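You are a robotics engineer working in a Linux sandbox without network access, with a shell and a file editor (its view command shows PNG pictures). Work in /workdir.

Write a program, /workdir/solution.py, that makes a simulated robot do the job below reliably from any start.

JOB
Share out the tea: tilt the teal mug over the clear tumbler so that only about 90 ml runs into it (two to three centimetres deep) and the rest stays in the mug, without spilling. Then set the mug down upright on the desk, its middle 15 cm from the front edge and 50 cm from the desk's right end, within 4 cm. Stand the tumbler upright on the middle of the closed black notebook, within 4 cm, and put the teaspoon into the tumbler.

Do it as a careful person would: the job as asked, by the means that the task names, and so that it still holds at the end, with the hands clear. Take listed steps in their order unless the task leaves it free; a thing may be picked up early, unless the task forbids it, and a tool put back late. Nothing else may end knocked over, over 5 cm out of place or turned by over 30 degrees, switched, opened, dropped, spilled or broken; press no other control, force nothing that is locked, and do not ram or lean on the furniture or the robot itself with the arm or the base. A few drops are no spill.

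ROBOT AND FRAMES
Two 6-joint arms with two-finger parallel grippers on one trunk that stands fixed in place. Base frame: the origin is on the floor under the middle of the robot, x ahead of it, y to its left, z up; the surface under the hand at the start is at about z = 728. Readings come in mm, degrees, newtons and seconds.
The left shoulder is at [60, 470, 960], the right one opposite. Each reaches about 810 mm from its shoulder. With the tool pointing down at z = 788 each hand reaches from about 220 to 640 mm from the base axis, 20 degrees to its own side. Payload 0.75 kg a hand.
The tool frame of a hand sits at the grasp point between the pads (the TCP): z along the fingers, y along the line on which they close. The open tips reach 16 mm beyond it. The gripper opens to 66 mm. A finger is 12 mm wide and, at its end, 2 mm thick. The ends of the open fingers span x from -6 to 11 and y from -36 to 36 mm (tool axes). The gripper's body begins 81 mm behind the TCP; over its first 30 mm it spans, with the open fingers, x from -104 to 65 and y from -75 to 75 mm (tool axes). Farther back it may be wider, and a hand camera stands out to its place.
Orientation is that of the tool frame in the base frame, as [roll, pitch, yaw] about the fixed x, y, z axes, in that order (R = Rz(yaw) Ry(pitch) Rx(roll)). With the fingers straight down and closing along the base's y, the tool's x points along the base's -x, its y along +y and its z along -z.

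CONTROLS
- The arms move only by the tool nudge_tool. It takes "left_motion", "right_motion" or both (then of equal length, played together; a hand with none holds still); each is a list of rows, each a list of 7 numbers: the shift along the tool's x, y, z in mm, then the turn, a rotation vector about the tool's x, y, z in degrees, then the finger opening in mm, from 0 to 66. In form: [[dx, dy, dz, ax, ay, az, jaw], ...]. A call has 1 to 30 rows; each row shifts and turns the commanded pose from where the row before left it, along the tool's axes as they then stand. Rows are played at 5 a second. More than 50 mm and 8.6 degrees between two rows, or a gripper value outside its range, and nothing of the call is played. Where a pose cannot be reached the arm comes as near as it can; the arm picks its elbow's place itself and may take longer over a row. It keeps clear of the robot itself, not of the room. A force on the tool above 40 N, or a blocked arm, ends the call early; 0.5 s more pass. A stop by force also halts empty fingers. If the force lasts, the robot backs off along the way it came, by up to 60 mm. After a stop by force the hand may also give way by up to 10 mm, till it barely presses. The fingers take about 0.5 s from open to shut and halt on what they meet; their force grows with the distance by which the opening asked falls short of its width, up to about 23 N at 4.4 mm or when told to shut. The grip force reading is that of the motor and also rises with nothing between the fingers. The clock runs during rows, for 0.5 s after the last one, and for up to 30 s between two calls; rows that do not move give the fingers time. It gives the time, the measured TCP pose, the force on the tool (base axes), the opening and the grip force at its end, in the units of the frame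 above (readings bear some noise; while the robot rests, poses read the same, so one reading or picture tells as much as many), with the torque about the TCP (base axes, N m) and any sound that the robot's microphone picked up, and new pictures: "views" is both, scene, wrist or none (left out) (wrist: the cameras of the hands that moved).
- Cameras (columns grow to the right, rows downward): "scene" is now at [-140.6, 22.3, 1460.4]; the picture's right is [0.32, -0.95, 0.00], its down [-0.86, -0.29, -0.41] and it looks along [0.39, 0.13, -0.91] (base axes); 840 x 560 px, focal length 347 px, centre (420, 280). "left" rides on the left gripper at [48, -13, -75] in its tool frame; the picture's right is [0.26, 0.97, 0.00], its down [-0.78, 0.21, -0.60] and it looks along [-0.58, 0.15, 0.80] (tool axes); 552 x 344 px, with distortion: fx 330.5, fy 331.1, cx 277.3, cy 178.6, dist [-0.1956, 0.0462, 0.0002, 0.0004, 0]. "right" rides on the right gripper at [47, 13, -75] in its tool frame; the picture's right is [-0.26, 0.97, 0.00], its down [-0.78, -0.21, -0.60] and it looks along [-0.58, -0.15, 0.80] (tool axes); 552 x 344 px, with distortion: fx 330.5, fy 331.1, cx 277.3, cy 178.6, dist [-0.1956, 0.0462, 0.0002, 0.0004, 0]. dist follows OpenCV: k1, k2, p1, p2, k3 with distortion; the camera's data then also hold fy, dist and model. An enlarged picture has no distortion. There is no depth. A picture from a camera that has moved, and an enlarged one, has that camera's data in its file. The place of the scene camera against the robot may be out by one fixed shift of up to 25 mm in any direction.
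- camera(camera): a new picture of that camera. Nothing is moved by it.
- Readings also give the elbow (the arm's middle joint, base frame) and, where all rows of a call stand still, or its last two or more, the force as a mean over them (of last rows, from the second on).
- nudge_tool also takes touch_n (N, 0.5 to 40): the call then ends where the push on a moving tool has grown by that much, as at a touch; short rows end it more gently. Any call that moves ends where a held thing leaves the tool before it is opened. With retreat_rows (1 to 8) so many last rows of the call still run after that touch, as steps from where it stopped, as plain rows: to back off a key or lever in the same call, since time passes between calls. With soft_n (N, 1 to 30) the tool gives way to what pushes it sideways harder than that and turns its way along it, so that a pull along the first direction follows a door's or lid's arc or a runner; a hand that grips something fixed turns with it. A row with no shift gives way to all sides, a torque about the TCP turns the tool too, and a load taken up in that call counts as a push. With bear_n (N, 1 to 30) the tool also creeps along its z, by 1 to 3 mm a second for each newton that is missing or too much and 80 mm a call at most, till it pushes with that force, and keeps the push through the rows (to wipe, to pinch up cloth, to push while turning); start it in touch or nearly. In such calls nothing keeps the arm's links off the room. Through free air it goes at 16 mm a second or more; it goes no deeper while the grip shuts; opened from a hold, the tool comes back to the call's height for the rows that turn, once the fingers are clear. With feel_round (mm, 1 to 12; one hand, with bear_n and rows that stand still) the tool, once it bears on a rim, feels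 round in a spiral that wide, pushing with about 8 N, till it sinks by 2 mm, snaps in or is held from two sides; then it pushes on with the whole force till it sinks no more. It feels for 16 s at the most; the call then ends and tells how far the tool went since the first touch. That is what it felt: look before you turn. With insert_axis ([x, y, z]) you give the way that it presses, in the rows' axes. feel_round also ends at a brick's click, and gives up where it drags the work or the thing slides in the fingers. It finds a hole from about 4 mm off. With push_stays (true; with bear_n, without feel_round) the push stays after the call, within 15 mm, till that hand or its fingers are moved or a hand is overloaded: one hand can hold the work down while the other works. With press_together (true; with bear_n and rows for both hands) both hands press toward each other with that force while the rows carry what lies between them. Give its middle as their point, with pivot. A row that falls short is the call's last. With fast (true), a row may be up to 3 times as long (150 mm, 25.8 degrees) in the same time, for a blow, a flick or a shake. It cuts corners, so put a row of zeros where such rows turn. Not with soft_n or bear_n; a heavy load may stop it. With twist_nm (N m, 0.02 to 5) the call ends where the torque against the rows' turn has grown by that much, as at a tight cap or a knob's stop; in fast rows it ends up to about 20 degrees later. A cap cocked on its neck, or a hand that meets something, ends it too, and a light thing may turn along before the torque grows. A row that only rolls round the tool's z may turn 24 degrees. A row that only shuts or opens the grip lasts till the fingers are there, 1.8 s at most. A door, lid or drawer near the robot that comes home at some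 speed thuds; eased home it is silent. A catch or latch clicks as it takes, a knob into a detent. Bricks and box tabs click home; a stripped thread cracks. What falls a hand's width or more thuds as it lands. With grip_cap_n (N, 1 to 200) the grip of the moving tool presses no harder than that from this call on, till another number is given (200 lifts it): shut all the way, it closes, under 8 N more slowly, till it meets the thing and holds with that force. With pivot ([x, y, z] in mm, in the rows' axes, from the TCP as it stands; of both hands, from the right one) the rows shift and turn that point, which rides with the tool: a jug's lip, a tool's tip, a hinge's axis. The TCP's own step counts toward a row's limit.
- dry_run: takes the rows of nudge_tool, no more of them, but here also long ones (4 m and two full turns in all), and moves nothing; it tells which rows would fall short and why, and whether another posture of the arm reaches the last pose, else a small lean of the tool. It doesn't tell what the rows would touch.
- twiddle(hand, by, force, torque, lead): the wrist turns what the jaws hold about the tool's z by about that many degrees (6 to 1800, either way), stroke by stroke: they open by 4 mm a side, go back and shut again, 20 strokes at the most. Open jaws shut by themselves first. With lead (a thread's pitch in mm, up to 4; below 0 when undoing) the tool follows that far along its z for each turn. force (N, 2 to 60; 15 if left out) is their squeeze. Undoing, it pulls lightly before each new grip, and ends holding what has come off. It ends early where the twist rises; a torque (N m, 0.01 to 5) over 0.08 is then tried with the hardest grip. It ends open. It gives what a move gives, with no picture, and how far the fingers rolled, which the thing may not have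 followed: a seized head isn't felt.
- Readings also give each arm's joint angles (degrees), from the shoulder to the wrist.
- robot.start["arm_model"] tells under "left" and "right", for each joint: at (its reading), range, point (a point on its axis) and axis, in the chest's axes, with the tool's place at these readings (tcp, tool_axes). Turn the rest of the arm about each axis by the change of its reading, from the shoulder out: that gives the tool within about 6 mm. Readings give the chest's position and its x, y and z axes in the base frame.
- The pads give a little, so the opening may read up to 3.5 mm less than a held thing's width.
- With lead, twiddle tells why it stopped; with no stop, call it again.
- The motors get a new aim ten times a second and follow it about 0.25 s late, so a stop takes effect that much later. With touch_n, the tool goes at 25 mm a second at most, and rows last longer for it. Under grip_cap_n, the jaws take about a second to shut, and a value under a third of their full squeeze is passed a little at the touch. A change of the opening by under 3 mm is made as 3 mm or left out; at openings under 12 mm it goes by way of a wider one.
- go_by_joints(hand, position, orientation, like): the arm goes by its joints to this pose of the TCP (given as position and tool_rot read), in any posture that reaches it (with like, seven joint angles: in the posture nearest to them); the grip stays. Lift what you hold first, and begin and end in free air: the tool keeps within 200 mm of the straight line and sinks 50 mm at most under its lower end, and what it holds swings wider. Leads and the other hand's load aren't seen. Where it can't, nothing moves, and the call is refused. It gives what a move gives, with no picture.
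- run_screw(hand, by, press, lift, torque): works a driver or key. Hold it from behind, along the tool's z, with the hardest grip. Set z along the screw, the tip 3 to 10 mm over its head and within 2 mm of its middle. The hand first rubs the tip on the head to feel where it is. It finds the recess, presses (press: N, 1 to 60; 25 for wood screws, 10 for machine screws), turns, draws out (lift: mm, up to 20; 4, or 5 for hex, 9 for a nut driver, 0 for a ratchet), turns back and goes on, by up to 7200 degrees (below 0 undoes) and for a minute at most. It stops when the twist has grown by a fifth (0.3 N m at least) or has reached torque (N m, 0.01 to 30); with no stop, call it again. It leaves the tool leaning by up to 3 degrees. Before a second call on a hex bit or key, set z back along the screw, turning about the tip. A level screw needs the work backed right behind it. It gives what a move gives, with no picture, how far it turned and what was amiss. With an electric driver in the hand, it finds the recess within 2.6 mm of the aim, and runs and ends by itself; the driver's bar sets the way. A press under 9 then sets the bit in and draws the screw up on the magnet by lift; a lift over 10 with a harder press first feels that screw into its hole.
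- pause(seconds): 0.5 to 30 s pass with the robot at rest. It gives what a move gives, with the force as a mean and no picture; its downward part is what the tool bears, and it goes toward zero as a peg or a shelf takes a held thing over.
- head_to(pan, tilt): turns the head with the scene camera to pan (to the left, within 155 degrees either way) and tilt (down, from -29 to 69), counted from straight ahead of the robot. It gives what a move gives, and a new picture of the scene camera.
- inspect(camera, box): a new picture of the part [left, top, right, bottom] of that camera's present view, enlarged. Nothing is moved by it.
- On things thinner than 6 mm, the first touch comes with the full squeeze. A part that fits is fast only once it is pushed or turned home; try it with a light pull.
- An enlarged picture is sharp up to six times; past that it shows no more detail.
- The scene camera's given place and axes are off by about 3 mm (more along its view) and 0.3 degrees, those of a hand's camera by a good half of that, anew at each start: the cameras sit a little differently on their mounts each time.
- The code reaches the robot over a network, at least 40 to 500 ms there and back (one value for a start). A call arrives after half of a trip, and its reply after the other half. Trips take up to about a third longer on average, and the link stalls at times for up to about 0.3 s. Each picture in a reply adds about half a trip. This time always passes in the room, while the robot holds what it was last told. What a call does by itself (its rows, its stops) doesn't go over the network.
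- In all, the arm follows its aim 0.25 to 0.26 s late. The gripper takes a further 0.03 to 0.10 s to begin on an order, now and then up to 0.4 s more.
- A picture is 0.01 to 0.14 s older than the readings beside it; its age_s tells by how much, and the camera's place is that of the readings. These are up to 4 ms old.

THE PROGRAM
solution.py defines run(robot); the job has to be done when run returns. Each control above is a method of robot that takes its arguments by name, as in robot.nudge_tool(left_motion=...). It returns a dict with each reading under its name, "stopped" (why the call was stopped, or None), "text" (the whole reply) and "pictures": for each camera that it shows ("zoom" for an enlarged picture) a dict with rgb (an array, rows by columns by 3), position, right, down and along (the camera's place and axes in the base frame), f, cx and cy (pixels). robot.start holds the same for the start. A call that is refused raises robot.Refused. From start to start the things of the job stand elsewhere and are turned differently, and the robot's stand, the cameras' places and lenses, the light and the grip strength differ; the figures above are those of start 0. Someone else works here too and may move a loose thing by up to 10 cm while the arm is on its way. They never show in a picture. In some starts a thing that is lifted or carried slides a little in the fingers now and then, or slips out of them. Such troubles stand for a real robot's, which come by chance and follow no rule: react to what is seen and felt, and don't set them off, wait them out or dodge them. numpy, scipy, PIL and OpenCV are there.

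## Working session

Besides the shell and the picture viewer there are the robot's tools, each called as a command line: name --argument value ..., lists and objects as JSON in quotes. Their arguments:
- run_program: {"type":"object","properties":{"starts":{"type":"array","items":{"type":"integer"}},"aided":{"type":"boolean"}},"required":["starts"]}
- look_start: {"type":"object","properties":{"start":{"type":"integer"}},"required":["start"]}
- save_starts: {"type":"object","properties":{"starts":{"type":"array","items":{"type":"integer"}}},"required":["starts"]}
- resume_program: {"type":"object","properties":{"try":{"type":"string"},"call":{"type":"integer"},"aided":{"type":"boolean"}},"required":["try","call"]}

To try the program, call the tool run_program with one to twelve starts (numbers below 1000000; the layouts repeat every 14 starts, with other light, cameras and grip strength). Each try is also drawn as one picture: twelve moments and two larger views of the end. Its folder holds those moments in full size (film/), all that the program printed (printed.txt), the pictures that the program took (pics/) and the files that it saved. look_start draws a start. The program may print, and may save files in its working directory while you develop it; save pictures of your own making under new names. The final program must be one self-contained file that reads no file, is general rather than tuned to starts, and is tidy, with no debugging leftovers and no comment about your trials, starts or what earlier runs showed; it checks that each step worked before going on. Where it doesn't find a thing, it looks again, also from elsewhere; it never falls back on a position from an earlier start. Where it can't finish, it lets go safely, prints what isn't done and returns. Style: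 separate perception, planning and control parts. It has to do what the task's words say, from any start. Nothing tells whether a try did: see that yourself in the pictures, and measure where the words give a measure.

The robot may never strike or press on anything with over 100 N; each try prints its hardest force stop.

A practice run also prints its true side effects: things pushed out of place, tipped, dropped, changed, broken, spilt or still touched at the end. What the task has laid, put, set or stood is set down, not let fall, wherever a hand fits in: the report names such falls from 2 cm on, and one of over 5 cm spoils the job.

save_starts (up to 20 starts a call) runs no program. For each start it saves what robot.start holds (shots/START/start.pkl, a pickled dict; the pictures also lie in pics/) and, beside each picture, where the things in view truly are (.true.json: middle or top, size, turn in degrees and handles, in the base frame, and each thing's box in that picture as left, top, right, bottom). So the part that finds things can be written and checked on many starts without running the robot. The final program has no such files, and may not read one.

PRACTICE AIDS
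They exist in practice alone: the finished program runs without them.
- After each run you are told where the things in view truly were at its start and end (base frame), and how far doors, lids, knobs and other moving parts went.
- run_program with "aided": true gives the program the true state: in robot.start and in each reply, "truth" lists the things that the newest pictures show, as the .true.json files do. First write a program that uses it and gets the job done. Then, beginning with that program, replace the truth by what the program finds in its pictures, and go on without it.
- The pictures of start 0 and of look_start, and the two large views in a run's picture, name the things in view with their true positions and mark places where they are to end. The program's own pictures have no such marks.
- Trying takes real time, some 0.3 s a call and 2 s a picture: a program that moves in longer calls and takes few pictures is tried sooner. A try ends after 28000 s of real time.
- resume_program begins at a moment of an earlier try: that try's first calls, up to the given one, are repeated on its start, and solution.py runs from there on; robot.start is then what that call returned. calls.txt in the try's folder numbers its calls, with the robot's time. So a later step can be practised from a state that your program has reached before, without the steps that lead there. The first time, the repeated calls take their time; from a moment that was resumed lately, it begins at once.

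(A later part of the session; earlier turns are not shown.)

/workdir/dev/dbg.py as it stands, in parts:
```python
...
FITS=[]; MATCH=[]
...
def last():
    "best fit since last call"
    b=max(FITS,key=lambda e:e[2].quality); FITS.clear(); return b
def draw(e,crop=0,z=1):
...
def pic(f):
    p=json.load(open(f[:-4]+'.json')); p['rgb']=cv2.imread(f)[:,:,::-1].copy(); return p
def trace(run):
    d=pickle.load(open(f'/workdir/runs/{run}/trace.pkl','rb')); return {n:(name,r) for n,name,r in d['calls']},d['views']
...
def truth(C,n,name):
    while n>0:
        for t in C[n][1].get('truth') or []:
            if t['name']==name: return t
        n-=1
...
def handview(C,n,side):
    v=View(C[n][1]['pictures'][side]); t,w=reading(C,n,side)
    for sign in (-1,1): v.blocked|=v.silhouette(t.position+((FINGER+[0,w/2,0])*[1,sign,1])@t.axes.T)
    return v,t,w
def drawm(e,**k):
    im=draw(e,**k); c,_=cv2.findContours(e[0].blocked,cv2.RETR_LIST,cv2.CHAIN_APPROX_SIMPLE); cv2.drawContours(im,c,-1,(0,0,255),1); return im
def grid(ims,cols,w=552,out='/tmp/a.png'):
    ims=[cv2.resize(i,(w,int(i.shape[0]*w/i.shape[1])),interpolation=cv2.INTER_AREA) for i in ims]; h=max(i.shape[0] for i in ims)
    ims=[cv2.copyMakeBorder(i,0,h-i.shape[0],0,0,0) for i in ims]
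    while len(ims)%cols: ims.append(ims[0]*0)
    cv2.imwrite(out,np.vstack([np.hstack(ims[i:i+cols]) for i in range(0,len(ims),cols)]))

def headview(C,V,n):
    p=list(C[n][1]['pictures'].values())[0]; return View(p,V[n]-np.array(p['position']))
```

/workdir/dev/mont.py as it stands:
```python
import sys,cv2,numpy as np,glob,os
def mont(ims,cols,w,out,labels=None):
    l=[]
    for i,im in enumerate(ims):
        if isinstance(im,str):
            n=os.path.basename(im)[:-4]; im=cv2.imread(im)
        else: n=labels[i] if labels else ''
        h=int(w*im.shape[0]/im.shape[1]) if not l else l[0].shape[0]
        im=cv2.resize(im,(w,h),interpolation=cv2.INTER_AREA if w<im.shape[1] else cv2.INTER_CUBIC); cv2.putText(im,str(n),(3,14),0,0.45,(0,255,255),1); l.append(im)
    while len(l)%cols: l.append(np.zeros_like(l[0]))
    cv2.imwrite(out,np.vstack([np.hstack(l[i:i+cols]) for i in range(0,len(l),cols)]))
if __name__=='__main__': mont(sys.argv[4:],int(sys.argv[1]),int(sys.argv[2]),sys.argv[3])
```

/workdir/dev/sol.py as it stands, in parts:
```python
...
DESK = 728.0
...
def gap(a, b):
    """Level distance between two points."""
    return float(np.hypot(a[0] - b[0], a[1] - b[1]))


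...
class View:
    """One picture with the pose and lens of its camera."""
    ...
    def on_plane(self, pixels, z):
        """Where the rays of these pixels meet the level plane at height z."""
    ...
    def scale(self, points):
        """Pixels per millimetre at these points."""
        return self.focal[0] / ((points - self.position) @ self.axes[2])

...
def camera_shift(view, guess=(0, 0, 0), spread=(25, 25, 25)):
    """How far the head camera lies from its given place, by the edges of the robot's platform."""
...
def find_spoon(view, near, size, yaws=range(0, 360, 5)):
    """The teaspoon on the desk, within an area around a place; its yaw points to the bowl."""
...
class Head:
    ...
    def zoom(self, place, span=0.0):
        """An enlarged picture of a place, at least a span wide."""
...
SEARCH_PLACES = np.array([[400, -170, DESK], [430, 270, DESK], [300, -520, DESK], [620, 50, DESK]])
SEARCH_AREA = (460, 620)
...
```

```bash
cd /workdir/dev; cat src/d_plan.py
```

```text
# ======================================================================================
# Planning: the arms' kinematics and free room
# ======================================================================================

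SHOULDERS = {"left": np.array([60.0, 470.0, 960.0]), "right": np.array([60.0, -470.0, 960.0])}
UPPER_ARM, FOREARM, WRIST_TO_TCP, ELBOW_SET = 305.9, 300.0, 200.0, 11.3
JOINT_LOW = np.array([-170.0, -100.0, 18.0, -172.0, -102.0, -172.0])
JOINT_HIGH = np.array([170.0, 67.0, 165.0, 172.0, 122.0, 172.0])
STRETCHED = 48.0  # with the elbow straighter than this, the joints' friction alone reads as a force that stops the arm
HAND_BODY = np.array([*product((-104, -60, -20, 20, 65), (-75, -25, 25, 75), (-81, -111)),
                      *product((-45, 45), (-45, 45), (-160, -220))], float)
FINGER = np.array([[0, 0, 16], [12, 0, 16], [5, 50, -20], [0, 110, -10], [-8, 0, -65], [-8, 70, -65]], float)
FINGERS = np.array([*product([0], (-22, 22), (16, -20)), *product((-15, 15), (-40, 40), [-55])], float)
HOVER = 85.0  # a hand comes down to a thing from at least this far above
FREE_DEPTH = 420.0  # the monitor and the speakers stand farther from the desk's front edge


def about_z(degrees):
    c, s = np.cos(np.radians(degrees)), np.sin(np.radians(degrees))
    return np.array([[c, -s, 0], [s, c, 0], [0, 0, 1]])


def about_y(degrees):
    c, s = np.cos(np.radians(degrees)), np.sin(np.radians(degrees))
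    return np.array([[c, 0, s], [0, 1, 0], [-s, 0, c]])


def compose(a, b):
    return Pose(a.position + a.axes @ b.position, a.axes @ b.axes)


def invert(pose):
    return Pose(-pose.axes.T @ pose.position, pose.axes.T)


def moved(pose, shift):
    return Pose(pose.position + shift, pose.axes)


def angle_between(a, b):
    return np.linalg.norm(turn_vector(b.axes @ a.axes.T))


def wrist_of(tool):
    return tool.position - WRIST_TO_TCP * tool.axes[:, 2]


def tool_pose(side, joints):
    base = about_z(joints[0])
    upper, fore = base @ about_y(joints[1] + ELBOW_SET), base @ about_y(joints[1] + joints[2])
    axes = fore @ about_z(joints[3]) @ about_y(joints[4]) @ about_z(joints[5])
    return Pose(SHOULDERS[side] + UPPER_ARM * upper[:, 2] + FOREARM * fore[:, 2] + WRIST_TO_TCP * axes[:, 2], axes)


def joints_for(side, tool, near=(0, 0, 0, 0, 90, 0)):
    """The posture for a tool pose that is nearest to another, or None where there is none."""
    wrist = wrist_of(tool) - SHOULDERS[side]
    span = np.linalg.norm(wrist)
    bend = (span ** 2 - UPPER_ARM ** 2 - FOREARM ** 2) / (2 * UPPER_ARM * FOREARM)
    if abs(bend) >= 1:
        return None
    raised = np.arccos((UPPER_ARM ** 2 + span ** 2 - FOREARM ** 2) / (2 * UPPER_ARM * span))
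    shoulder, elbow = np.degrees([np.arccos(wrist[2] / span) - raised, np.arccos(bend)])
    arm = [bearing(wrist), shoulder - ELBOW_SET, elbow + ELBOW_SET]
    m = (about_z(arm[0]) @ about_y(arm[1] + arm[2])).T @ tool.axes
    roll, pitch, spin = bearing(m[:, 2]), tilt_of(m[:, 2]), bearing(m[2] * [-1, 1, 1])
    joints = min(np.r_[arm, roll, pitch, spin], np.r_[arm, wrap(roll + 180), -pitch, wrap(spin + 180)],
                 key=lambda q: abs(wrap(q[3] - near[3])) + abs(q[4] - near[4]))
    return joints if (joints > JOINT_LOW).all() and (joints < JOINT_HIGH).all() else None


def strain(joints):
    """Grows from 0 as a posture nears a joint's end, the straight wrist or the stretched elbow."""
    room = np.minimum(joints - JOINT_LOW, JOINT_HIGH - joints) / [20, 10, 15, 20, 15, 15]
    stretch = max(STRETCHED + 20 - joints[2], 0) / 20
    return float((np.maximum(1 - np.r_[room, abs(joints[4]) / 25], 0) ** 2).sum() + stretch ** 2)


class Room:
    """What a hand has to keep clear of: the desk, the platform, the desk's back and the vessels."""

    def __init__(self, front=None, vessels=()):
        self.front = front
        self.posts = [(vessel.rim, MUG_RADIUS) for vessel in vessels]
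        self.posts += [(v.rim + (HANDLE_REACH - 16) * heading(v.handle) - 8 * UP, 16.0)
                       for v in vessels if v.handle is not None]

    def distance(self, points):
        """The least distance from these points to anything but the desk's top."""
        x, y, z = points.T
        distances = [np.max([x - PLATFORM_FRONT, np.abs(y) - PLATFORM_SIDE, z - PLATFORM_TOP], 0)]
        distances += [np.maximum(np.hypot(x - top[0], y - top[1]) - radius, z - top[2]) for top, radius in self.posts]
        if self.front is not None:
            distances.append(FREE_DEPTH + (points - self.front.point) @ heading(self.front.outward))
        return float(np.min(distances))

    def clearance(self, tool, fingers=True):
        body = tool.position + HAND_BODY @ tool.axes.T
        tips = tool.position + FINGERS @ tool.axes.T
        headroom = body[:, 2].min() - DESK - NOTEBOOK_THICKNESS
        return min(self.distance(np.vstack([body, tips]) if fingers else body), headroom)

    def crowding(self, tool, fingers=True):
        """Grows from 0 as the hand comes near something; endless where it would touch."""
        clearance = self.clearance(tool, fingers)
        return np.inf if clearance < 2 else max(1 - clearance / 35, 0) ** 2


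def track(side, tools, joints):
    """The postures that follow these tool poses on from a posture, or None."""
    path = [joints]
    for tool in tools:
        joints = joints_for(side, tool, joints)
        if joints is None or np.abs(joints - path[-1]).max() > 40:
            return None
        path.append(joints)


def straight(side, joints, target):
    start = tool_pose(side, joints)
    shift, twist = target.position - start.position, turn_vector(target.axes @ start.axes.T)
    tools = (Pose(start.position + t * shift, turn(t * twist) @ start.axes) for t in np.linspace(0, 1, 13)[1:])
    return track(side, tools, joints)


def swing(side, joints, target, room):
    """A way from posture to posture for the empty hand, arched as high as it needs to be."""
    t = np.linspace(0, 1, 25)[:, None]
    paths = [joints + t * (target - joints) - arch * np.sin(np.pi * t) * [0, 1, 0, 0, 0, 0] for arch in (0, 6, 12, 20)]
    clearances = [min(room.clearance(tool_pose(side, q)) for q in path[1:-1]) for path in paths]
    return paths[int(np.argmax(np.minimum(clearances, 35)))]


def carry(side, joints, grip, target):
    """A way on which a held thing turns about the vertical and tilts as little and as late as it can."""
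    start = compose(tool_pose(side, joints), invert(grip))
    first, last = bearing(start.axes[:, 0]), bearing(target.axes[:, 0])
    leaning = about_z(-first) @ start.axes
    tilting = turn_vector(about_z(-last) @ target.axes @ leaning.T)
    spin = wrap(last - first)
    lateness = (2, 1, 0.6) if tilt_of(target.axes[:, 2]) > tilt_of(start.axes[:, 2]) else (0.6, 1, 2)
    for angle, power in product((spin, spin - np.copysign(360, spin)), lateness):
        poses = (Pose(start.position + t * (target.position - start.position),
                      about_z(first + t * angle) @ turn(t ** power * tilting) @ leaning)
                 for t in np.linspace(0, 1, 31)[1:])
        path = track(side, (compose(pose, grip) for pose in poses), joints)
        if path is not None and max(map(strain, path)) < max(strain(path[0]), strain(path[-1])) + 0.5:
            return path
    return None


def cheapest(options):
    """The feasible ones of (cost, choice) pairs, the cheapest first."""
    return sorted((option for option in options if np.isfinite(option[0])), key=lambda option: option[0])


def posture_cost(side, tool, room, rise, fingers=True):
    """How awkward it is to come down to a tool pose, and to leave it again by a rise."""
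    high, low = joints_for(side, moved(tool, max(rise, HOVER) * UP)), joints_for(side, tool)
    if high is None or low is None or np.abs(high - low).max() > 60:
        return np.inf
    return max(strain(high), strain(low)) + room.crowding(tool, fingers)


# ======================================================================================
# Planning: grips, the pour and the places
# ======================================================================================
# A vessel's frame lies at the middle of its rim, with z along its axis and x toward the
# fingers. The spoon's frame lies under its middle, with x toward the bowl. A grip is the
# tool's pose in the frame of what it holds.

Grasp = namedtuple("Grasp", "side frame grip")
DEEPEST_BITE, CARRY_GAP = 46.0, 30.0
SPOON_BITE = -35.0
MUG_RISE, TUMBLER_RISE, SPOON_RISE = TUMBLER_HEIGHT + CARRY_GAP, 56.0, 110.0


def upright(position, facing):
    return Pose(np.asarray(position, float), about_z(facing))


def lifted(grasp, rise):
    """The posture with the thing grasped and raised."""
    return joints_for(grasp.side, moved(compose(grasp.frame, grasp.grip), rise * UP))


def dry_bite(freeboard):
    """How deep the finger tips go into a vessel and stay out of its tea."""
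    return min(freeboard - 7, DEEPEST_BITE)


def rim_grip(bite, lean, flip):
    """One finger inside the wall and one outside, the hand leaning along the rim, the wedge of the pad centred."""
    axes = about_z(90 * flip - 180) @ about_y(180 + lean)
    depth = bite - max(abs(lean) - FINGER_TAPER, 0) / 2
    edges = np.r_[0, depth * np.tan(np.radians([lean - FINGER_TAPER, lean + FINGER_TAPER]))]
    tip = np.array([MUG_RADIUS - 2, flip * (edges.min() + edges.max()) / 2, -depth])
    return Pose(tip - axes @ [FINGER_MIDDLE, 0, FINGER_TIP], axes)


def grip_of(vessel, tool):
    """The grip with which a tool at this pose holds this vessel."""
    closing = tool.axes[:, 1] * np.sign(tool.axes[:, 1] @ (tool.position - vessel.rim))
    across = unit(np.cross(vessel.axis, closing))
    return compose(invert(Pose(vessel.rim, np.stack([np.cross(across, vessel.axis), across, vessel.axis], 1))), tool)


def rim_grasps(vessel, bite, room, rise):
    """The ways to take a vessel by its rim, the easiest first. Fingers that lean beyond their taper twist it askew."""
    beside_handle = np.array([-110, -90, -70, 70, 90, 110])
    facings = np.arange(0, 360, 15) if vessel.handle is None else vessel.handle + beside_handle
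    options = []
    for side, flip, lean, facing in product(SHOULDERS, (1, -1), (0, -12, 12, -24, 24), facings):
        grasp = Grasp(side, upright(vessel.rim, facing), rim_grip(bite, lean, flip))
        in_view = flip == (1 if side == "right" else -1)
        cost = posture_cost(side, compose(grasp.frame, grasp.grip), room, rise)
        cost += (lean / (48 if lean > 0 else 36)) ** 2 + 2.5 * (abs(lean) > FINGER_TAPER) + 0.05 * (not in_view)
        options.append((cost, grasp))
    return cheapest(options)


def set_down_way(side, joints, grip, spots, room, rise):
    """Cost, frame and way for standing a held vessel at one of some frames, coming from a rise above."""
    start = bearing(compose(tool_pose(side, joints), invert(grip)).axes[:, 0])
    options = cheapest((cost + posture_cost(side, compose(frame, grip), room, rise)
                        + 0.1 * abs(wrap(bearing(frame.axes[:, 0]) - start)) / 90, frame) for cost, frame in spots)
    for cost, frame in options[:6]:
        way = carry(side, joints, grip, moved(frame, rise * UP))
        if way is not None and straight(side, way[-1], compose(frame, grip)) is not None:
            return cost, frame, way
    return None


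def mug_spots(goal, handle_offset, room):
    """Frames that put the mug, handle included, on its goal or as near to it as there is room."""
    shifts = [np.zeros(3), *(length * heading(way) for length in (20, 60) for way in range(0, 360, 45))]
    spots = []
    for facing, shift in product(np.arange(0, 360, 20), shifts):
        handle = heading(facing + handle_offset)
        rim = at_height(goal, DESK + MUG_HEIGHT) - (HANDLE_REACH - MUG_RADIUS) / 4 * handle + shift
        outline = np.vstack([circle(rim, UP, MUG_RADIUS, 12)[0], rim + HANDLE_REACH * handle]) - 50 * UP
        free = room.distance(outline)
        if free > 10:
            spots.append((np.linalg.norm(shift) / 20 + max(1 - free / 50, 0), upright(rim, facing)))
    return sorted(spots, key=lambda spot: spot[0])[:40]


def any_facing(places):
    return [(cost, upright(place, facing)) for cost, place in places for facing in range(0, 360, 15)]


def relay_place(notebook, front):
    """Where the tumbler stands firm within reach of both hands: well on the notebook, or well off it on the desk."""
    places = np.array([*product(range(250, 460, 10), range(-120, 121, 10), [DESK])])
    along, across, _ = np.abs((places - notebook.centre) @ about_z(notebook.yaw)).T
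    beside = np.maximum(along - NOTEBOOK_LENGTH / 2, across - NOTEBOOK_WIDTH / 2)
    inland = (front.point - places) @ heading(front.outward)
    margin = np.maximum(-beside - 4, np.minimum(beside, inland) - 20) - TUMBLER_FOOT
    reach = np.max([np.linalg.norm((places - shoulder)[:, :2], axis=1) for shoulder in SHOULDERS.values()], 0)
    best = np.where(margin > 0, reach - 2 * np.minimum(margin, 12), np.inf).argmin()
    return places[best] + (TUMBLER_HEIGHT + NOTEBOOK_THICKNESS * (beside[best] < 0)) * UP


def tumbler_spots(tumbler, notebook, front):
    """Frames that put the tumbler on the notebook's middle or, if one hand cannot, where the other takes it on."""
    middle, relay = notebook.centre + TUMBLER_HEIGHT * UP, relay_place(notebook, front)
    nearer = [(0.4, middle + 12 * heading(bearing(shoulder - middle))) for shoulder in SHOULDERS.values()]
    return any_facing([(0.0, middle), *nearer] + [(1.0, relay)] * (gap(relay, tumbler.rim) > 40))


def transfer_grasps(vessel, bite, spots, room, rise):
    """The grasps with which one hand takes a vessel to one of some frames, the best first."""
    places, plans = {}, []
    for cost, grasp in rim_grasps(vessel, bite, room, rise):
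        kind = (grasp.side, grasp.grip.axes.round(2).tobytes())
        if kind not in places:
            places[kind] = min((extra + posture_cost(grasp.side, compose(frame, grasp.grip), room, rise)
                                for extra, frame in spots), default=np.inf)
        plans.append((cost + places[kind], grasp))
    return [grasp for _, grasp in cheapest(plans)[:10]
            if set_down_way(grasp.side, lifted(grasp, rise), grasp.grip, spots, room, rise)]


def mug_holds(tilt):
    """How much tea stays in the mug at a tilt."""
    x = (np.arange(100) + 0.5) / 50 * MUG_BORE - MUG_BORE
    depth = np.maximum(MUG_DEPTH - (MUG_BORE - x) * np.tan(np.radians(tilt)), 0)
    return float((2 * np.sqrt(MUG_BORE ** 2 - x ** 2) * depth).mean() * 2 * MUG_BORE / 1000)


def tilt_holding(volume):
    tilts = np.arange(89.0, 9.0, -1.0)
    return float(np.interp(volume, [mug_holds(tilt) for tilt in tilts], tilts))


def pour_frame(tumbler, facing, tilt, rise=0.0):
    """The mug's frame with its lip over the tumbler and its side just clear of the glass."""
    height = max(35 / np.tan(np.radians(tilt)) + 13, 24) + rise
    axes = about_z(facing) @ about_y(-tilt)
    return Pose(tumbler.rim + 4 * heading(facing) + height * UP + MUG_RADIUS * axes[:, 0], axes)


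def ready_frame(tumbler, facing, tilt):
    """Like pour_frame, but with all of the mug above the glass."""
    frame = pour_frame(tumbler, facing, tilt)
    lowest = frame.position - MUG_RADIUS * frame.axes[:, 0] - MUG_HEIGHT * frame.axes[:, 2]
    return moved(frame, (tumbler.rim[2] + CARRY_GAP - lowest[2]) * UP)


def pour_tilts(start, end):
    """The tilt row by row: briskly past the first drops, a short hold, and quickly back."""
    forth = np.linspace(start, end, int(np.ceil((end - start) / 2.3)) + 1)[1:]
    return np.r_[forth, [end] * 5, np.linspace(end, start - 4, 7)[1:]]


def pour_way(side, joints, grip, tumbler, tilt, room, eye):
    """The side from which the held mug best pours, seen side-on from the eye, and the way there."""
    sight = bearing(tumbler.rim - eye)
    options = []
    for facing in np.arange(0, 360, 10):
        frames = [ready_frame(tumbler, facing, tilt)]
        frames += [pour_frame(tumbler, facing, steeper) for steeper in np.linspace(tilt + 8, 92, 12)]
        tools = [compose(frame, grip) for frame in frames]
        first = joints_for(side, tools[0])
        path = None if first is None else track(side, tools, first)
        if path is not None:
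            hurry = np.abs(np.diff(path[2:], axis=0)).max() / 20
            end_on = np.cos(np.radians(facing - sight)) ** 2
            cost = max(map(strain, path)) + max(map(room.crowding, tools)) + hurry + end_on
            options.append((cost, (facing, frames[0], first)))
    for cost, (facing, frame, first) in cheapest(options)[:4]:
        way = carry(side, joints, grip, frame)
        if way is not None and np.abs(way[-1] - first).max() < 1:
            return cost, facing, way
    return None


def pour_grasps(mug, bite, tumbler, goal, tilt, room, eye):
    """The grasps with which one hand takes the mug, pours from it and reaches its goal, the best first."""
    sides = [side for side, shoulder in SHOULDERS.items() if gap(goal, shoulder) < 620]
    options = []
    for cost, grasp in [option for option in rim_grasps(mug, bite, room, MUG_RISE) if option[1].side in sides][:36]:
        way = pour_way(grasp.side, lifted(grasp, MUG_RISE), grasp.grip, tumbler, tilt, room, eye)
        if way:
            options.append((cost + way[0], grasp))
    return [grasp for _, grasp in cheapest(options)]


def spoon_grip(lean):
    """The finger tips on the desk at either edge of the handle, pointing toward the bowl by a lean."""
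    axes = about_y(180 - lean)
    corner = FINGER_WIDTH * max(np.sin(np.radians(lean)), 0)
    return Pose(np.array([SPOON_BITE, 0, corner]) - FINGER_TIP * axes[:, 2], axes)


def spoon_frame(tumbler, facing, slope):
    """The spoon's frame where it stands in the tumbler, the bowl's tip just above the floor."""
    axes = about_z(facing) @ about_y(slope)
    above_floor = np.interp(slope, [54, 60], [11, 3])
    tip = tumbler.rim + (above_floor - TUMBLER_DEPTH) * UP + 0.55 * (90 - slope) * heading(facing)
    return Pose(tip - axes @ [SPOON_LENGTH / 2, 0, 8], axes)


def spoon_entry(tumbler, facing, slope):
    """The spoon's frame with the bowl's tip above the middle of the tumbler."""
    axes = spoon_frame(tumbler, facing, slope).axes
    return Pose(tumbler.rim + CARRY_GAP * UP - axes @ [SPOON_LENGTH / 2 - 8, 0, 8], axes)


def rise_over_rim(tool, tumbler):
    """How much higher a hand has to stay so that its fingers, which widen toward it, pass well over the rim."""
    x, y, z = ((circle(tumbler.rim, UP, TUMBLER_RADIUS)[0] - tool.position) @ tool.axes).T
    needed = FINGER_WIDTH / 2 + (FINGER_TIP - z) * np.tan(np.radians(FINGER_TAPER)) + 6
    return float((needed - np.abs(x - FINGER_MIDDLE))[(np.abs(y) < 20) & (z < FINGER_TIP)].max(initial=0))


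def spoon_way(side, joints, grip, tumbler, room, eye):
    """Cost, facing, slope and way for bringing the held spoon over the tumbler, in sight of the eye."""
    sight = bearing(tumbler.rim - eye)
    options = []
    for facing, slope in product(np.arange(0, 360, 15), (54, 60, 68, 76)):
        high, low = (compose(frame(tumbler, facing, slope), grip) for frame in (spoon_entry, spoon_frame))
        first = joints_for(side, high)
        path = None if first is None else straight(side, first, low)
        if path is not None:
            hiding = 3 * max(-np.cos(np.radians(facing - sight)), 0)
            cost = max(map(strain, path)) + room.crowding(low, False) + hiding + (76 - slope) / 80
            options.append((cost + rise_over_rim(low, tumbler) / 12, (facing, slope)))
    for cost, (facing, slope) in cheapest(options)[:12]:
        way = carry(side, joints, grip, spoon_entry(tumbler, facing, slope))
        if way is not None and straight(side, way[-1], compose(spoon_frame(tumbler, facing, slope), grip)) is not None:
            return cost, facing, slope, way
    return None


def spoon_grasps(spoon, tumbler, room, eye):
    """The grasps with which one hand takes the spoon and stands it in the tumbler, the best first."""
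    grasps, options = [], []
    for side, lean, askew in product(SHOULDERS, (20, 10, 0, -10, -20, -25, -30), (0, -7, 7, -14, 14)):
        grasp = Grasp(side, upright(spoon.centre, spoon.yaw + askew), spoon_grip(lean))
        cost = posture_cost(side, compose(grasp.frame, grasp.grip), room, SPOON_RISE)
        grasps.append((cost + abs(10 - lean) / 100 + (askew / 10) ** 2, grasp))
    for cost, grasp in cheapest(grasps)[:12]:
        way = spoon_way(grasp.side, lifted(grasp, SPOON_RISE), grasp.grip, tumbler, room, eye)
        if way:
            options.append((cost + way[0], grasp))
    return [grasp for _, grasp in cheapest(options)]


def looking_tool(side, camera, facing, room):
    """A posture with the fingers down and the hand's camera near a place, looking about this way."""
    tools = (Pose(camera - 75 * UP + 48 * heading(way), about_z(way) @ about_y(180))
             for way in facing + np.array([0, -20, 20, -40, 40]))
    postures = (joints_for(side, tool) for tool in tools if room.clearance(tool) > 20)
    return next((joints for joints in postures if joints is not None and strain(joints) < 0.5), None)
```

```bash
cd /workdir/runs; ls 030_start313; cat 030_start313/printed.txt; grep -n -i "stop" 030_start313/calls.txt | head; grep -n -i -B8 -A4 "stop" 030_start313/calls.txt | cut -c1-220 | head -40; cat 030_start309/printed.txt; cat 030_start311/printed.txt
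```

```text
calls.txt
film
film.png
pics
printed.txt
solution.py
The tumbler holds 91 ml.
While putting the teaspoon into the tumbler: the left arm was stopped in row 2 (left hand): the force on the tool passed its limit at 40 N (the readings are from after the stop).
The job is done.
The tumbler holds 79 ml.
While putting the teaspoon into the tumbler: the left arm was stopped in row 7 (left hand): the held thing left the tool.
While putting the teaspoon into the tumbler: the left arm was stopped in row 22 (left hand): the held thing left the tool.
While putting the teaspoon into the tumbler: the left arm was stopped in row 7 (left hand): the held thing left the tool.
While putting the teaspoon into the tumbler: the teaspoon is not where it was.
While putting the teaspoon into the tumbler: the teaspoon is not where it was.
While putting the teaspoon into the tumbler: the teaspoon is not where it was.
While putting the teaspoon into the tumbler: the teaspoon is not where it was.
While putting the teaspoon into the tumbler: the teaspoon is not where it was.
While putting the teaspoon into the tumbler: the teaspoon is not where it was.
While putting the teaspoon into the tumbler: the teaspoon is not where it was.
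While putting the teaspoon into the tumbler: the teaspoon is not where it was.
While putting the teaspoon into the tumbler: the teaspoon is not where it was.
While putting the teaspoon into the tumbler: the teaspoon is not where it was.
While putting the teaspoon into the tumbler: the teaspoon is not where it was.
While putting the teaspoon into the tumbler: the teaspoon is not where it was.
While putting the teaspoon into the tumbler: the teaspoon is not where it was.
Not done: putting the teaspoon into the tumbler
The tumbler holds 87 ml.
While standing the tumbler on the notebook: the left arm was stopped in row 4 (left hand): the held thing left the tool.
While standing the tumbler on the notebook: the tumbler is not to be found.
While standing the tumbler on the notebook: the tumbler is not to be found.
The job is done.
```

```bash
cd /workdir/dev; ls ../runs/030_start309/pics | tail -75 | grep png | tr '\n' ' '; cat margins.py; cat > t50.py <<'E'
from dbg import *
R='/workdir/runs/030_start309/pics/'
sc=sorted(glob.glob(R+'*scene.png')); print(sc)
for f in sc:
    p=pic(f); print(f[-14:],camera_shift(View(p)))
E
python t50.py
```

```text
341_zoom.png 342_zoom.png 343_zoom.png 344_zoom.png 345_zoom.png 346_zoom.png 347_zoom.png 348_zoom.png 350_zoom.png 352_left.png 354_zoom.png 357_left.png 362_zoom.png 363_zoom.png 364_zoom.png 365_zoom.png 367_left.png 369_zoom.png 372_left.png 377_zoom.png 378_zoom.png 379_zoom.png 380_zoom.png 381_zoom.png 382_zoom.png 385_left.png 388_zoom.png 389_zoom.png 390_zoom.png 391_zoom.png 392_zoom.png 394_zoom.png 395_zoom.png 396_zoom.png 397_zoom.png 399_left.png 401_zoom.png 405_left.png import glob,re,sys,collections
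Q=collections.defaultdict(list)
for f in sorted(glob.glob(f'/workdir/runs/{sys.argv[1]}*/log.txt')):
    st=f.split('start')[1].split('/')[0]
    for l in open(f):
        m=re.match(r'  \[(\d+)\] (\w+): (.*) q=([\d.]+)(?: m=([-\d.]+))?',l)
        if m: Q[m[2]].append((m[3] in('None','False'),float(m[4]),m[5],st,m[1]))
for k,v in Q.items():
    ok=sorted((q,st,c) for n,q,mm,st,c in v if not n); bad=sorted(((q,mm,st,c) for n,q,mm,st,c in v if n),key=lambda x:-x[0])
    print(k,len(v),'low:',' '.join(f'{q}@{s}/{c}' for q,s,c in ok[:4]))
    ms=sorted((float(mm),st,c) for n,q,mm,st,c in v if not n and mm)
    if ms: print('     m:',' '.join(f'{q}@{s}/{c}' for q,s,c in ms[:4]))
    if bad: print('     none:',len(bad),' '.join(f'{q},{mm}@{s}/{c}' for q,mm,s,c in bad[:8]))
['/workdir/runs/030_start309/pics/000_scene.png', '/workdir/runs/030_start309/pics/004_scene.png', '/workdir/runs/030_start309/pics/008_scene.png', '/workdir/runs/030_start309/pics/009_scene.png']
/000_scene.png [ 7.7 -5.5  5.4]
/004_scene.png [ 7.3 -5.1  5.7]
/008_scene.png [ 9.5 -5.4  8.9]
/009_scene.png [ 7.6 -5.1  5.6]
```

```bash
cd /workdir/dev; python margins.py 02 2>/dev/null | grep -A2 find_spoon; python margins.py 031 | grep -A2 find_spoon; sed -n '205,262p' ../runs/030_start309/calls.txt | cut -c1-150
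```

```text
find_spoon 143 low: 0.5@111/128 0.52@111/115 0.56@119/125 0.56@119/137
     m: 0.37@119/115 0.37@177/156 0.39@149/150 0.4@135/153
     none: 7 0.54,0.29@119/115 0.3,0.18@119/125 0.28,0.26@33/133 0.17,0.17@111/115 0.16,0.13@19/156 0.16,0.38@19/156 0.16,0.37@33/133
find_spoon 9 low: 0.79@310/113 0.81@308/170 0.82@313/117 0.82@313/119
     m: 0.63@313/114 0.7@313/117 0.72@313/119 0.81@308/170
find_held_spoon 3 low: 0.0@308/185 0.0@310/125 0.0@313/132
205 465.8 s nudge_tool
206 466.1 s inspect
207 466.6 s inspect
208 467.2 s inspect
209 468.0 s inspect
210 470.7 s inspect
211 473.0 s inspect
212 477.7 s nudge_tool
213 482.0 s nudge_tool
214 482.3 s camera
215 487.4 s nudge_tool
216 491.7 s nudge_tool
217 496.0 s nudge_tool
218 496.4 s inspect
219 496.9 s inspect
220 497.6 s inspect
221 498.4 s inspect
222 504.2 s nudge_tool
223 504.6 s camera
224 508.1 s nudge_tool
225 513.8 s inspect
226 519.2 s nudge_tool
227 523.9 s nudge_tool
228 524.2 s camera
229 529.7 s nudge_tool
230 534.1 s nudge_tool
231 538.5 s nudge_tool
232 539.0 s inspect
233 539.5 s inspect
234 540.1 s inspect
235 540.8 s inspect
236 543.6 s inspect
237 549.2 s inspect
238 554.4 s nudge_tool
239 558.6 s nudge_tool
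240 559.0 s camera
241 564.4 s nudge_tool
242 568.6 s nudge_tool
243 572.9 s nudge_tool
244 573.3 s inspect
245 573.8 s inspect
246 574.5 s inspect
247 575.2 s inspect
248 577.8 s inspect
249 583.3 s inspect
250 589.0 s inspect
251 594.8 s inspect
252 599.8 s nudge_tool
253 603.9 s nudge_tool
254 604.2 s camera
255 609.3 s nudge_tool
256 616.0 s nudge_tool
257 616.3 s inspect
258 616.9 s inspect
259 617.5 s inspect
260 618.5 s inspect
261 624.8 s nudge_tool
262 625.2 s camera
```

```bash
cd /workdir/dev; cat > t50.py <<'E'
from dbg import *
R='/workdir/runs/030_start309/pics/'
p=pic(R+'009_scene.png'); sh=camera_shift(View(p))
ims=[]
for n,pl in ((209,SEARCH_PLACES[1]),(210,SEARCH_PLACES[0]),(211,None),(221,SEARCH_PLACES[1]),(225,SEARCH_PLACES[0]),(235,SEARCH_PLACES[1]),(236,SEARCH_PLACES[0]),(237,None)):
    v=View(pic(R+f'{n}_zoom.png'),sh)
    c=v.on_plane([v.width/2,v.height/2],DESK)
    for pl in SEARCH_PLACES:
        if gap(pl,c)<120:
            MATCH.clear(); FITS.clear()
            s=find_spoon(v,pl,SEARCH_AREA); e=last(); print(n,pl,s,MATCH[-1][0],e[2].quality); ims.append(draw(e))
grid(ims,3,520)
E
python t50.py
```

```text
Traceback (most recent call last):
  File "/workdir/dev/t50.py", line 6, in <module>
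    v=View(pic(R+f'{n}_zoom.png'),sh)
           ~~~^^^^^^^^^^^^^^^^^^^
  File "/workdir/dev/dbg.py", line 26, in pic
    p=json.load(open(f[:-4]+'.json')); p['rgb']=cv2.imread(f)[:,:,::-1].copy(); return p
                ~~~~^^^^^^^^^^^^^^^^
FileNotFoundError: [Errno 2] No such file or directory: '/workdir/runs/030_start309/pics/209_zoom.json'
```

View /tmp/a.png

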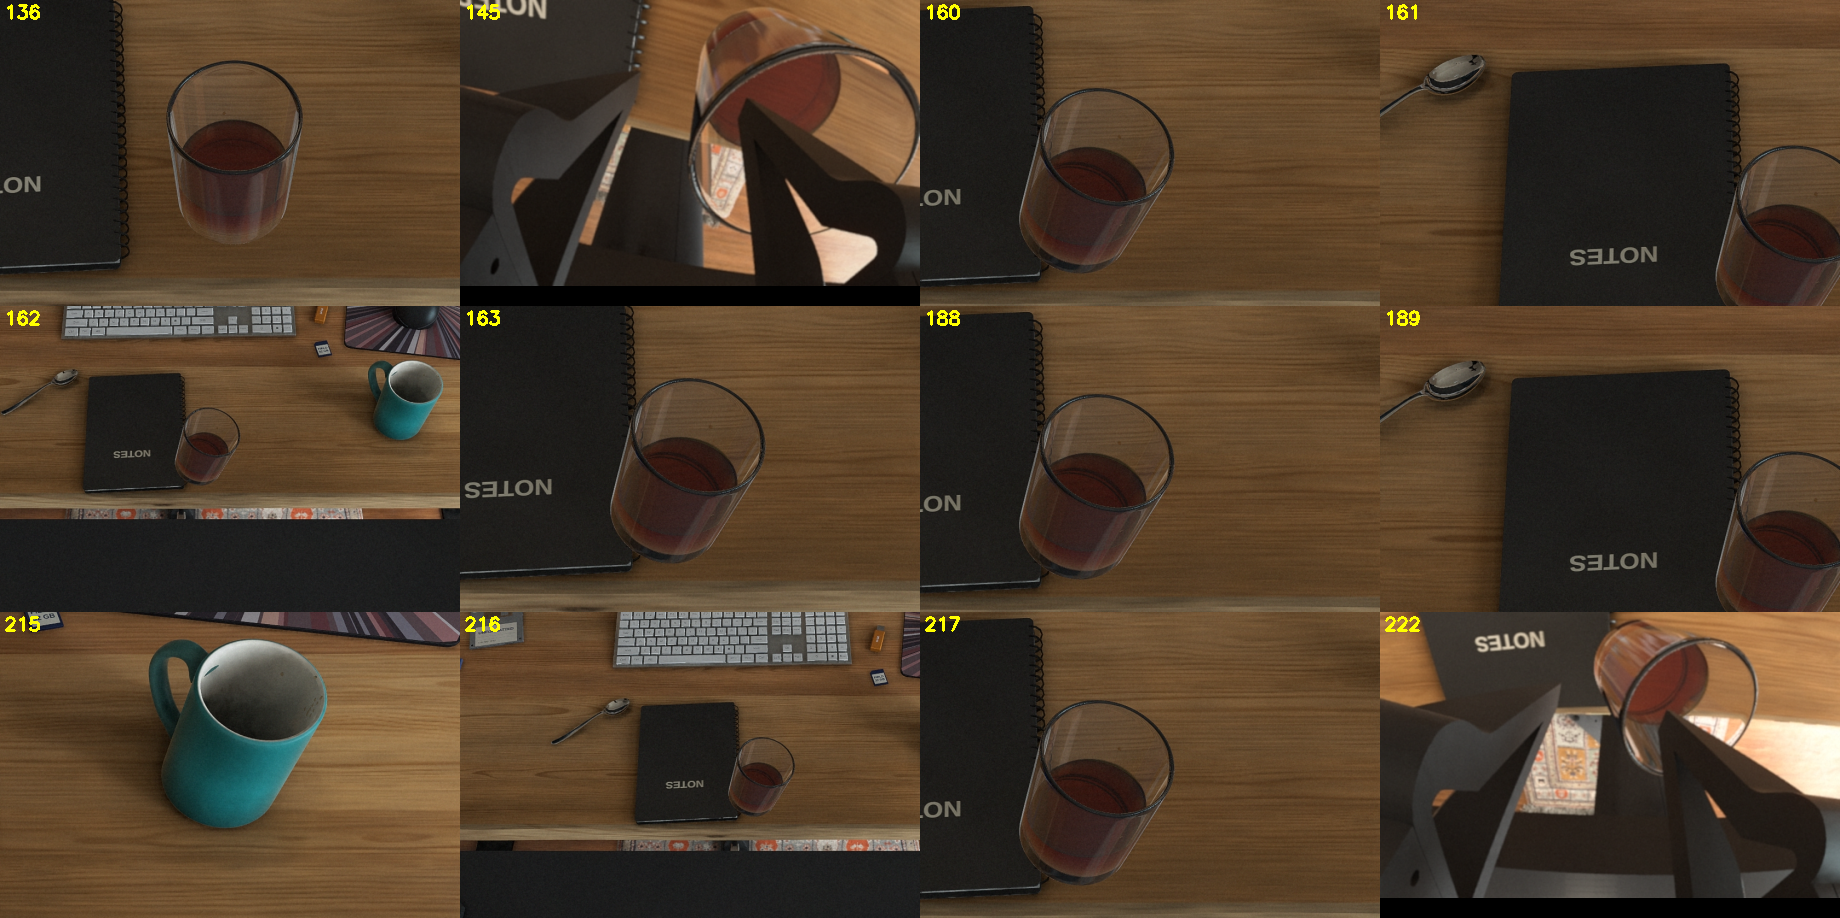

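```bash
cd /workdir/dev; cat > t50.py <<'E'
from dbg import *
import os
R='/workdir/runs/030_start309/pics/'
p=pic(R+'009_scene.png'); sh=camera_shift(View(p))
ims=[]
for f in sorted(glob.glob(R+'*zoom.png')):
    n=int(os.path.basename(f)[:3])
    if not 205<=n<=290: continue
    v=View(pic(f),sh)
    c=v.on_plane([v.width/2,v.height/2],DESK)
    if v.width/v.scale(c)<600: continue
    for pl in SEARCH_PLACES:
        if gap(pl,c)<60:
            MATCH.clear(); FITS.clear()
            s=find_spoon(v,pl,SEARCH_AREA); e=last(); print(n,pl,s,MATCH[-1][0],e[2].quality); ims.append(draw(e))
grid(ims[:9],3,560)
E
python t50.py
```

```text
221 [430. 270. 728.] Flat(centre=array([257.2, 286.1, 728. ]), yaw=np.float64(267.960807829429)) 0.46477216482162476 0.35
234 [430. 270. 728.] Flat(centre=array([257.3, 285.7, 728. ]), yaw=np.float64(268.01439260248935)) 0.4649742543697357 0.34285714285714286
277 [430. 270. 728.] Flat(centre=array([257.2, 286.3, 728. ]), yaw=np.float64(267.8874945079863)) 0.4644158184528351 0.35714285714285715
290 [430. 270. 728.] None 0.4649370014667511 0.2357142857142857
```

View /tmp/a.png

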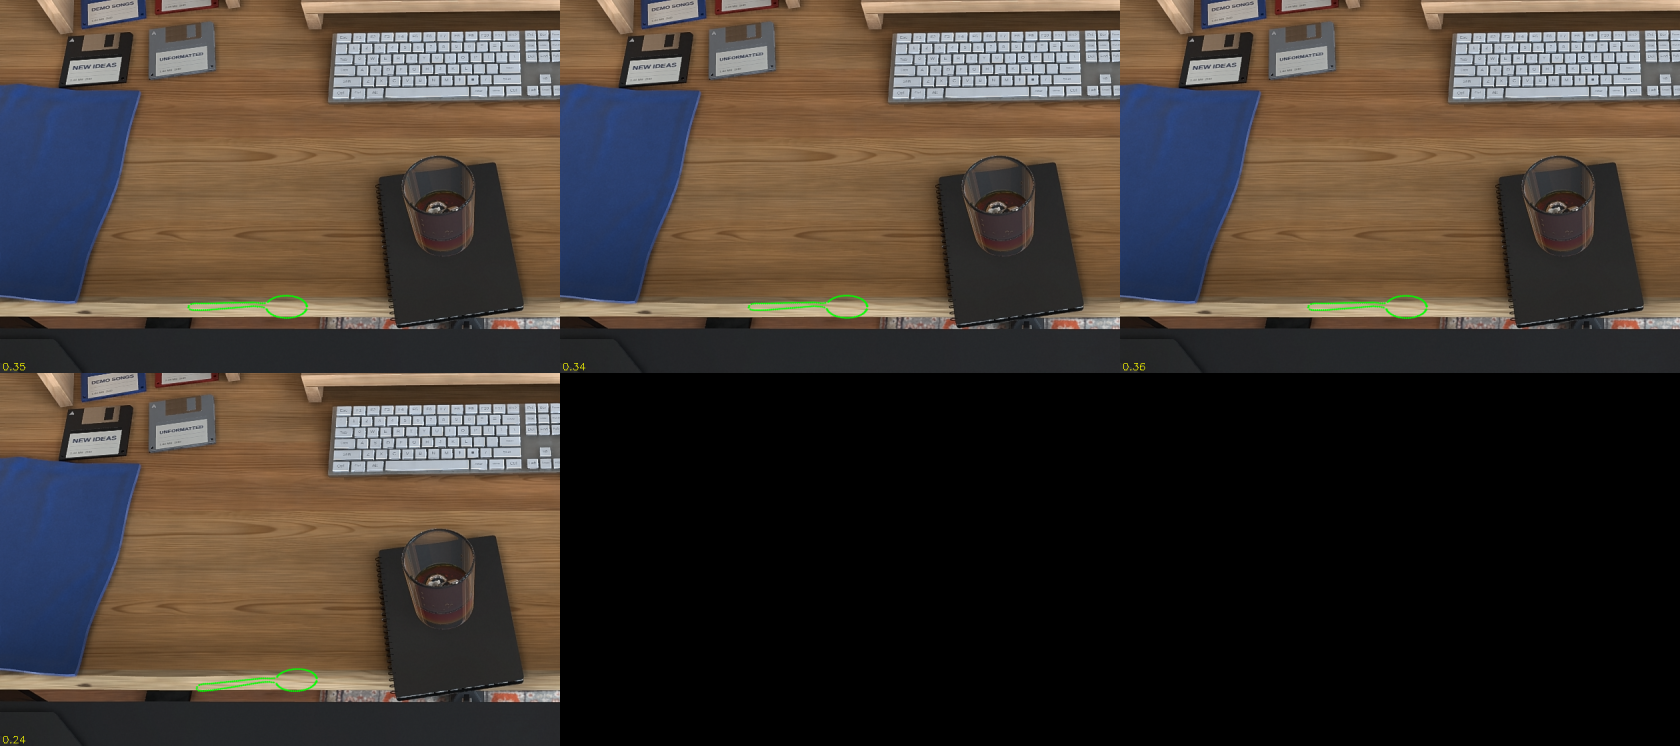

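```bash
cd /workdir/dev; grep -h "find_spoon" ../runs/02[4-9]*/log.txt ../runs/031*/log.txt | sed -E 's/.*find_spoon: (None)?.* q=([0-9.]+) m=([-0-9.]+).*/\2 \3 \1/' | awk '{print $1+$2,$0}' | sort -n | head -20; grep -H "find_spoon" ../runs/028_start177/log.txt ../runs/027_start119/log.txt | cut -c1-200
```

```text
0.34 0.17 0.17 None
0.48 0.30 0.18 None
0.83 0.54 0.29 None
1 0.52 0.48 
1.02 0.56 0.46 
1.14 0.75 0.39 
1.15 0.75 0.40 
1.16 0.64 0.52 
1.16 0.74 0.42 
1.17 0.75 0.42 
1.17 0.77 0.40 
1.17 0.80 0.37 
1.19 0.74 0.45 
1.2 0.78 0.42 
1.21 0.79 0.42 
1.22 0.61 0.61 
1.24 0.77 0.47 
1.25 0.50 0.75 
1.26 0.71 0.55 
1.27 0.76 0.51 
../runs/028_start177/log.txt:  [152] find_spoon: [636.6 272.7 728. ] yaw 127 q=0.85 m=0.58 pic=152
../runs/028_start177/log.txt:  [156] find_spoon: [638.4 273.7 728. ] yaw 125 q=0.80 m=0.37 pic=156
../runs/028_start177/log.txt:  [158] find_spoon: [637.7 272.2 728. ] yaw 125 q=0.93 m=0.57 pic=158
../runs/027_start119/log.txt:  [110] find_spoon: [350.8 269.  728. ] yaw 354 q=0.99 m=0.88 pic=110
../runs/027_start119/log.txt:  [113] find_spoon: [353.2 263.6 728. ] yaw 348 q=0.93 m=0.87 pic=113
../runs/027_start119/log.txt:  [115] find_spoon: None q=0.54 m=0.29 pic=115
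../runs/027_start119/log.txt:  [115] find_spoon: [492.4 354.2 728. ] yaw 199 q=0.94 m=0.37 pic=115
../runs/027_start119/log.txt:  [125] find_spoon: None q=0.30 m=0.18 pic=125
../runs/027_start119/log.txt:  [125] find_spoon: [377.9 363.8 728. ] yaw 343 q=0.56 m=0.46 pic=125
../runs/027_start119/log.txt:  [135] find_spoon: [377.1 353.1 728. ] yaw 340 q=0.64 m=0.80 pic=135
../runs/027_start119/log.txt:  [137] find_spoon: [377.2 353.  728. ] yaw 340 q=0.56 m=0.79 pic=137
```

```bash
cd /workdir/dev; grep -l find_spoon *.py | xargs ls -t | head -8; ls ../shots | wc -l; grep -h "find_spoon" ../runs/0[01]*/log.txt ../runs/02[0-3]*/log.txt 2>/dev/null| grep "m=" | sed -E 's/.*find_spoon: (None)?.* q=([0-9.]+) m=([-0-9.]+).*/\2 \3 \1/' | awk '{print $1+$2,$0}' | sort -n | head -20
```

```text
t50.py
sol.py
tracer.py
t37.py
t22.py
t8.py
t2.py
t1.py
22
0 0.00 0.00 None
0.11 0.11 0.00 None
0.12 0.12 0.00 None
0.12 0.12 0.00 None
0.29 0.16 0.13 None
0.35 0.16 0.19 None
0.38 0.19 0.19 None
0.4 0.33 0.07 None
0.42 0.21 0.21 None
0.45 0.20 0.25 None
0.46 0.21 0.25 None
0.49 0.21 0.28 None
0.5 0.22 0.28 None
0.51 0.21 0.30 None
0.52 0.23 0.29 None
0.53 0.16 0.37 None
0.54 0.16 0.38 None
0.54 0.28 0.26 None
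0.55 0.24 0.31 None
0.55 0.25 0.30 None
```

```bash
cd /workdir/dev; grep -H "find_spoon" ../runs/0[01]*/log.txt ../runs/02[0-3]*/log.txt 2>/dev/null| grep "m=" | sed -E 's/.*runs\/([^/]*)\/.*\[([0-9]+)\] find_spoon: (None)?.* q=([0-9.]+) m=([-0-9.]+).*/\4 \5 \1 \2 \3/' | awk '{print $1+$2,$0}' | sort -n | awk '$1>0.6' | head -24; cat t37.py
```

```text
0.88 0.78 0.10 015_start2 170 None
0.89 0.47 0.42 018_start12 132 
0.9 0.48 0.42 018_start12 192 
0.9 0.80 0.10 015_start2 103 None
0.9 0.80 0.10 015_start2 148 None
0.9 0.80 0.10 015_start2 225 None
0.91 0.49 0.42 018_start12 142 
0.91 0.49 0.42 018_start12 152 
0.91 0.49 0.42 018_start12 162 
0.91 0.49 0.42 018_start12 182 
0.91 0.49 0.42 018_start12 202 
0.91 0.49 0.42 018_start12 212 
0.91 0.49 0.42 018_start12 222 
0.91 0.49 0.42 018_start12 232 
0.93 0.51 0.42 018_start12 172 
0.93 0.81 0.12 015_start2 137 None
0.95 0.79 0.16 015_start2 181 None
0.96 0.79 0.17 015_start2 159 None
1.01 0.77 0.24 015_start2 203 None
1.01 0.79 0.22 015_start2 214 None
1.19 0.75 0.44 018_start9 97 
1.25 0.73 0.52 015_start1 101 
1.25 0.83 0.42 018_start9 100 
1.3 0.85 0.45 015_start1 104 
from dbg import *
ims=[]
for run,n,c,size,yaws in (('027_start119',115,(353,263),(240,240),range(0,360,5)),('027_start119',125,(492,354),(240,240),range(0,360,5)),('027_start119',137,(377,353),(60,60),range(328,353,3)),('027_start111',115,(347,312),(240,240),range(0,360,5)),('027_start111',128,(435,325),(60,60),range(212,237,3)),('027_start121',154,(641,274),(60,60),range(113,138,3))):
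    C,V=trace(run); v,t,w=handview(C,n,'left'); s=find_spoon(v,np.array([*c,DESK]),size,yaws); print(s,MATCH[-1][0],truth(C,n+1,'teaspoon')); ims.append(drawm(last()))
grid(ims,3,552)
```

```bash
cd /workdir/dev; sed -n '/\[132\] find_spoon/,+8p' ../runs/018_start12/log.txt | cut -c1-170; python - <<'E'
from dbg import *
C,V=trace('018_start12'); print(truth(C,132,'teaspoon'))
E
```

```text
  [132] find_spoon: [278.2 388.9 728. ] yaw 292 q=0.47 m=0.42 pic=132
  choose teaspoon 8 left face -75 lean 10
take_spoon [133] mug[361.0, -229.0, 775.0]/-174.0/0 tum[332.0, 184.0, 787.0]/129.0/0 not[323.0, 187.0, 734.0]/74.0/0 tea[269.0, 402.0, 735.0]/129.0/0
  [134] l n=25 at [268.7 429.9 816.9] err [ 2.  -2.1 -0.1] w=66.1 t=251
  [135] find_spoon: None q=0.20 m=0.25 pic=135
MISHAP in take_spoon the teaspoon is not where it was
MISHAP in put_spoon the teaspoon is not where it was
recover [135] mug[361.0, -229.0, 775.0]/-174.0/0 tum[332.0, 184.0, 787.0]/129.0/0 not[323.0, 187.0, 734.0]/74.0/0 tea[269.0, 402.0, 735.0]/129.0/0
  [136] l n=12 at [267.8 430.7 919.5] err [-0.9  0.8  1.5] w=66.1 t=254
{'name': 'teaspoon', 'centre': [269.0, 402.0, 735.0], 'size': [140.0, 29.0, 14.0], 'yaw': 129.0, 'tilt': 0, 'foot_top_z': [728.0, 742.0], 'handles': [[281.0, 387.0, 735.0]]}
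```

```bash
cd /workdir/dev; python - <<'E'
from dbg import *
C,V=trace('018_start12')
v=headview(C,V,132); print(find_spoon(v,SEARCH_PLACES[1],SEARCH_AREA),MATCH[-1][0]); e=last(); print(e[2].quality); ims=[draw(e)]
v,t,w=handview(C,135,'left'); print(find_spoon(v,np.array([278,389,DESK]),(240,240)),MATCH[-1][0]); e=last(); print(e[2].quality); ims.append(drawm(e))
grid(ims,2,800)
E
```

```text
Flat(centre=array([270.4, 398.1, 728. ]), yaw=np.float64(127.99755126829388)) 0.713508129119873
0.8823529411764706
Flat(centre=array([270.9, 408.3, 728. ]), yaw=np.float64(134.46000885118605)) 0.777567446231842
0.9761904761904762
```

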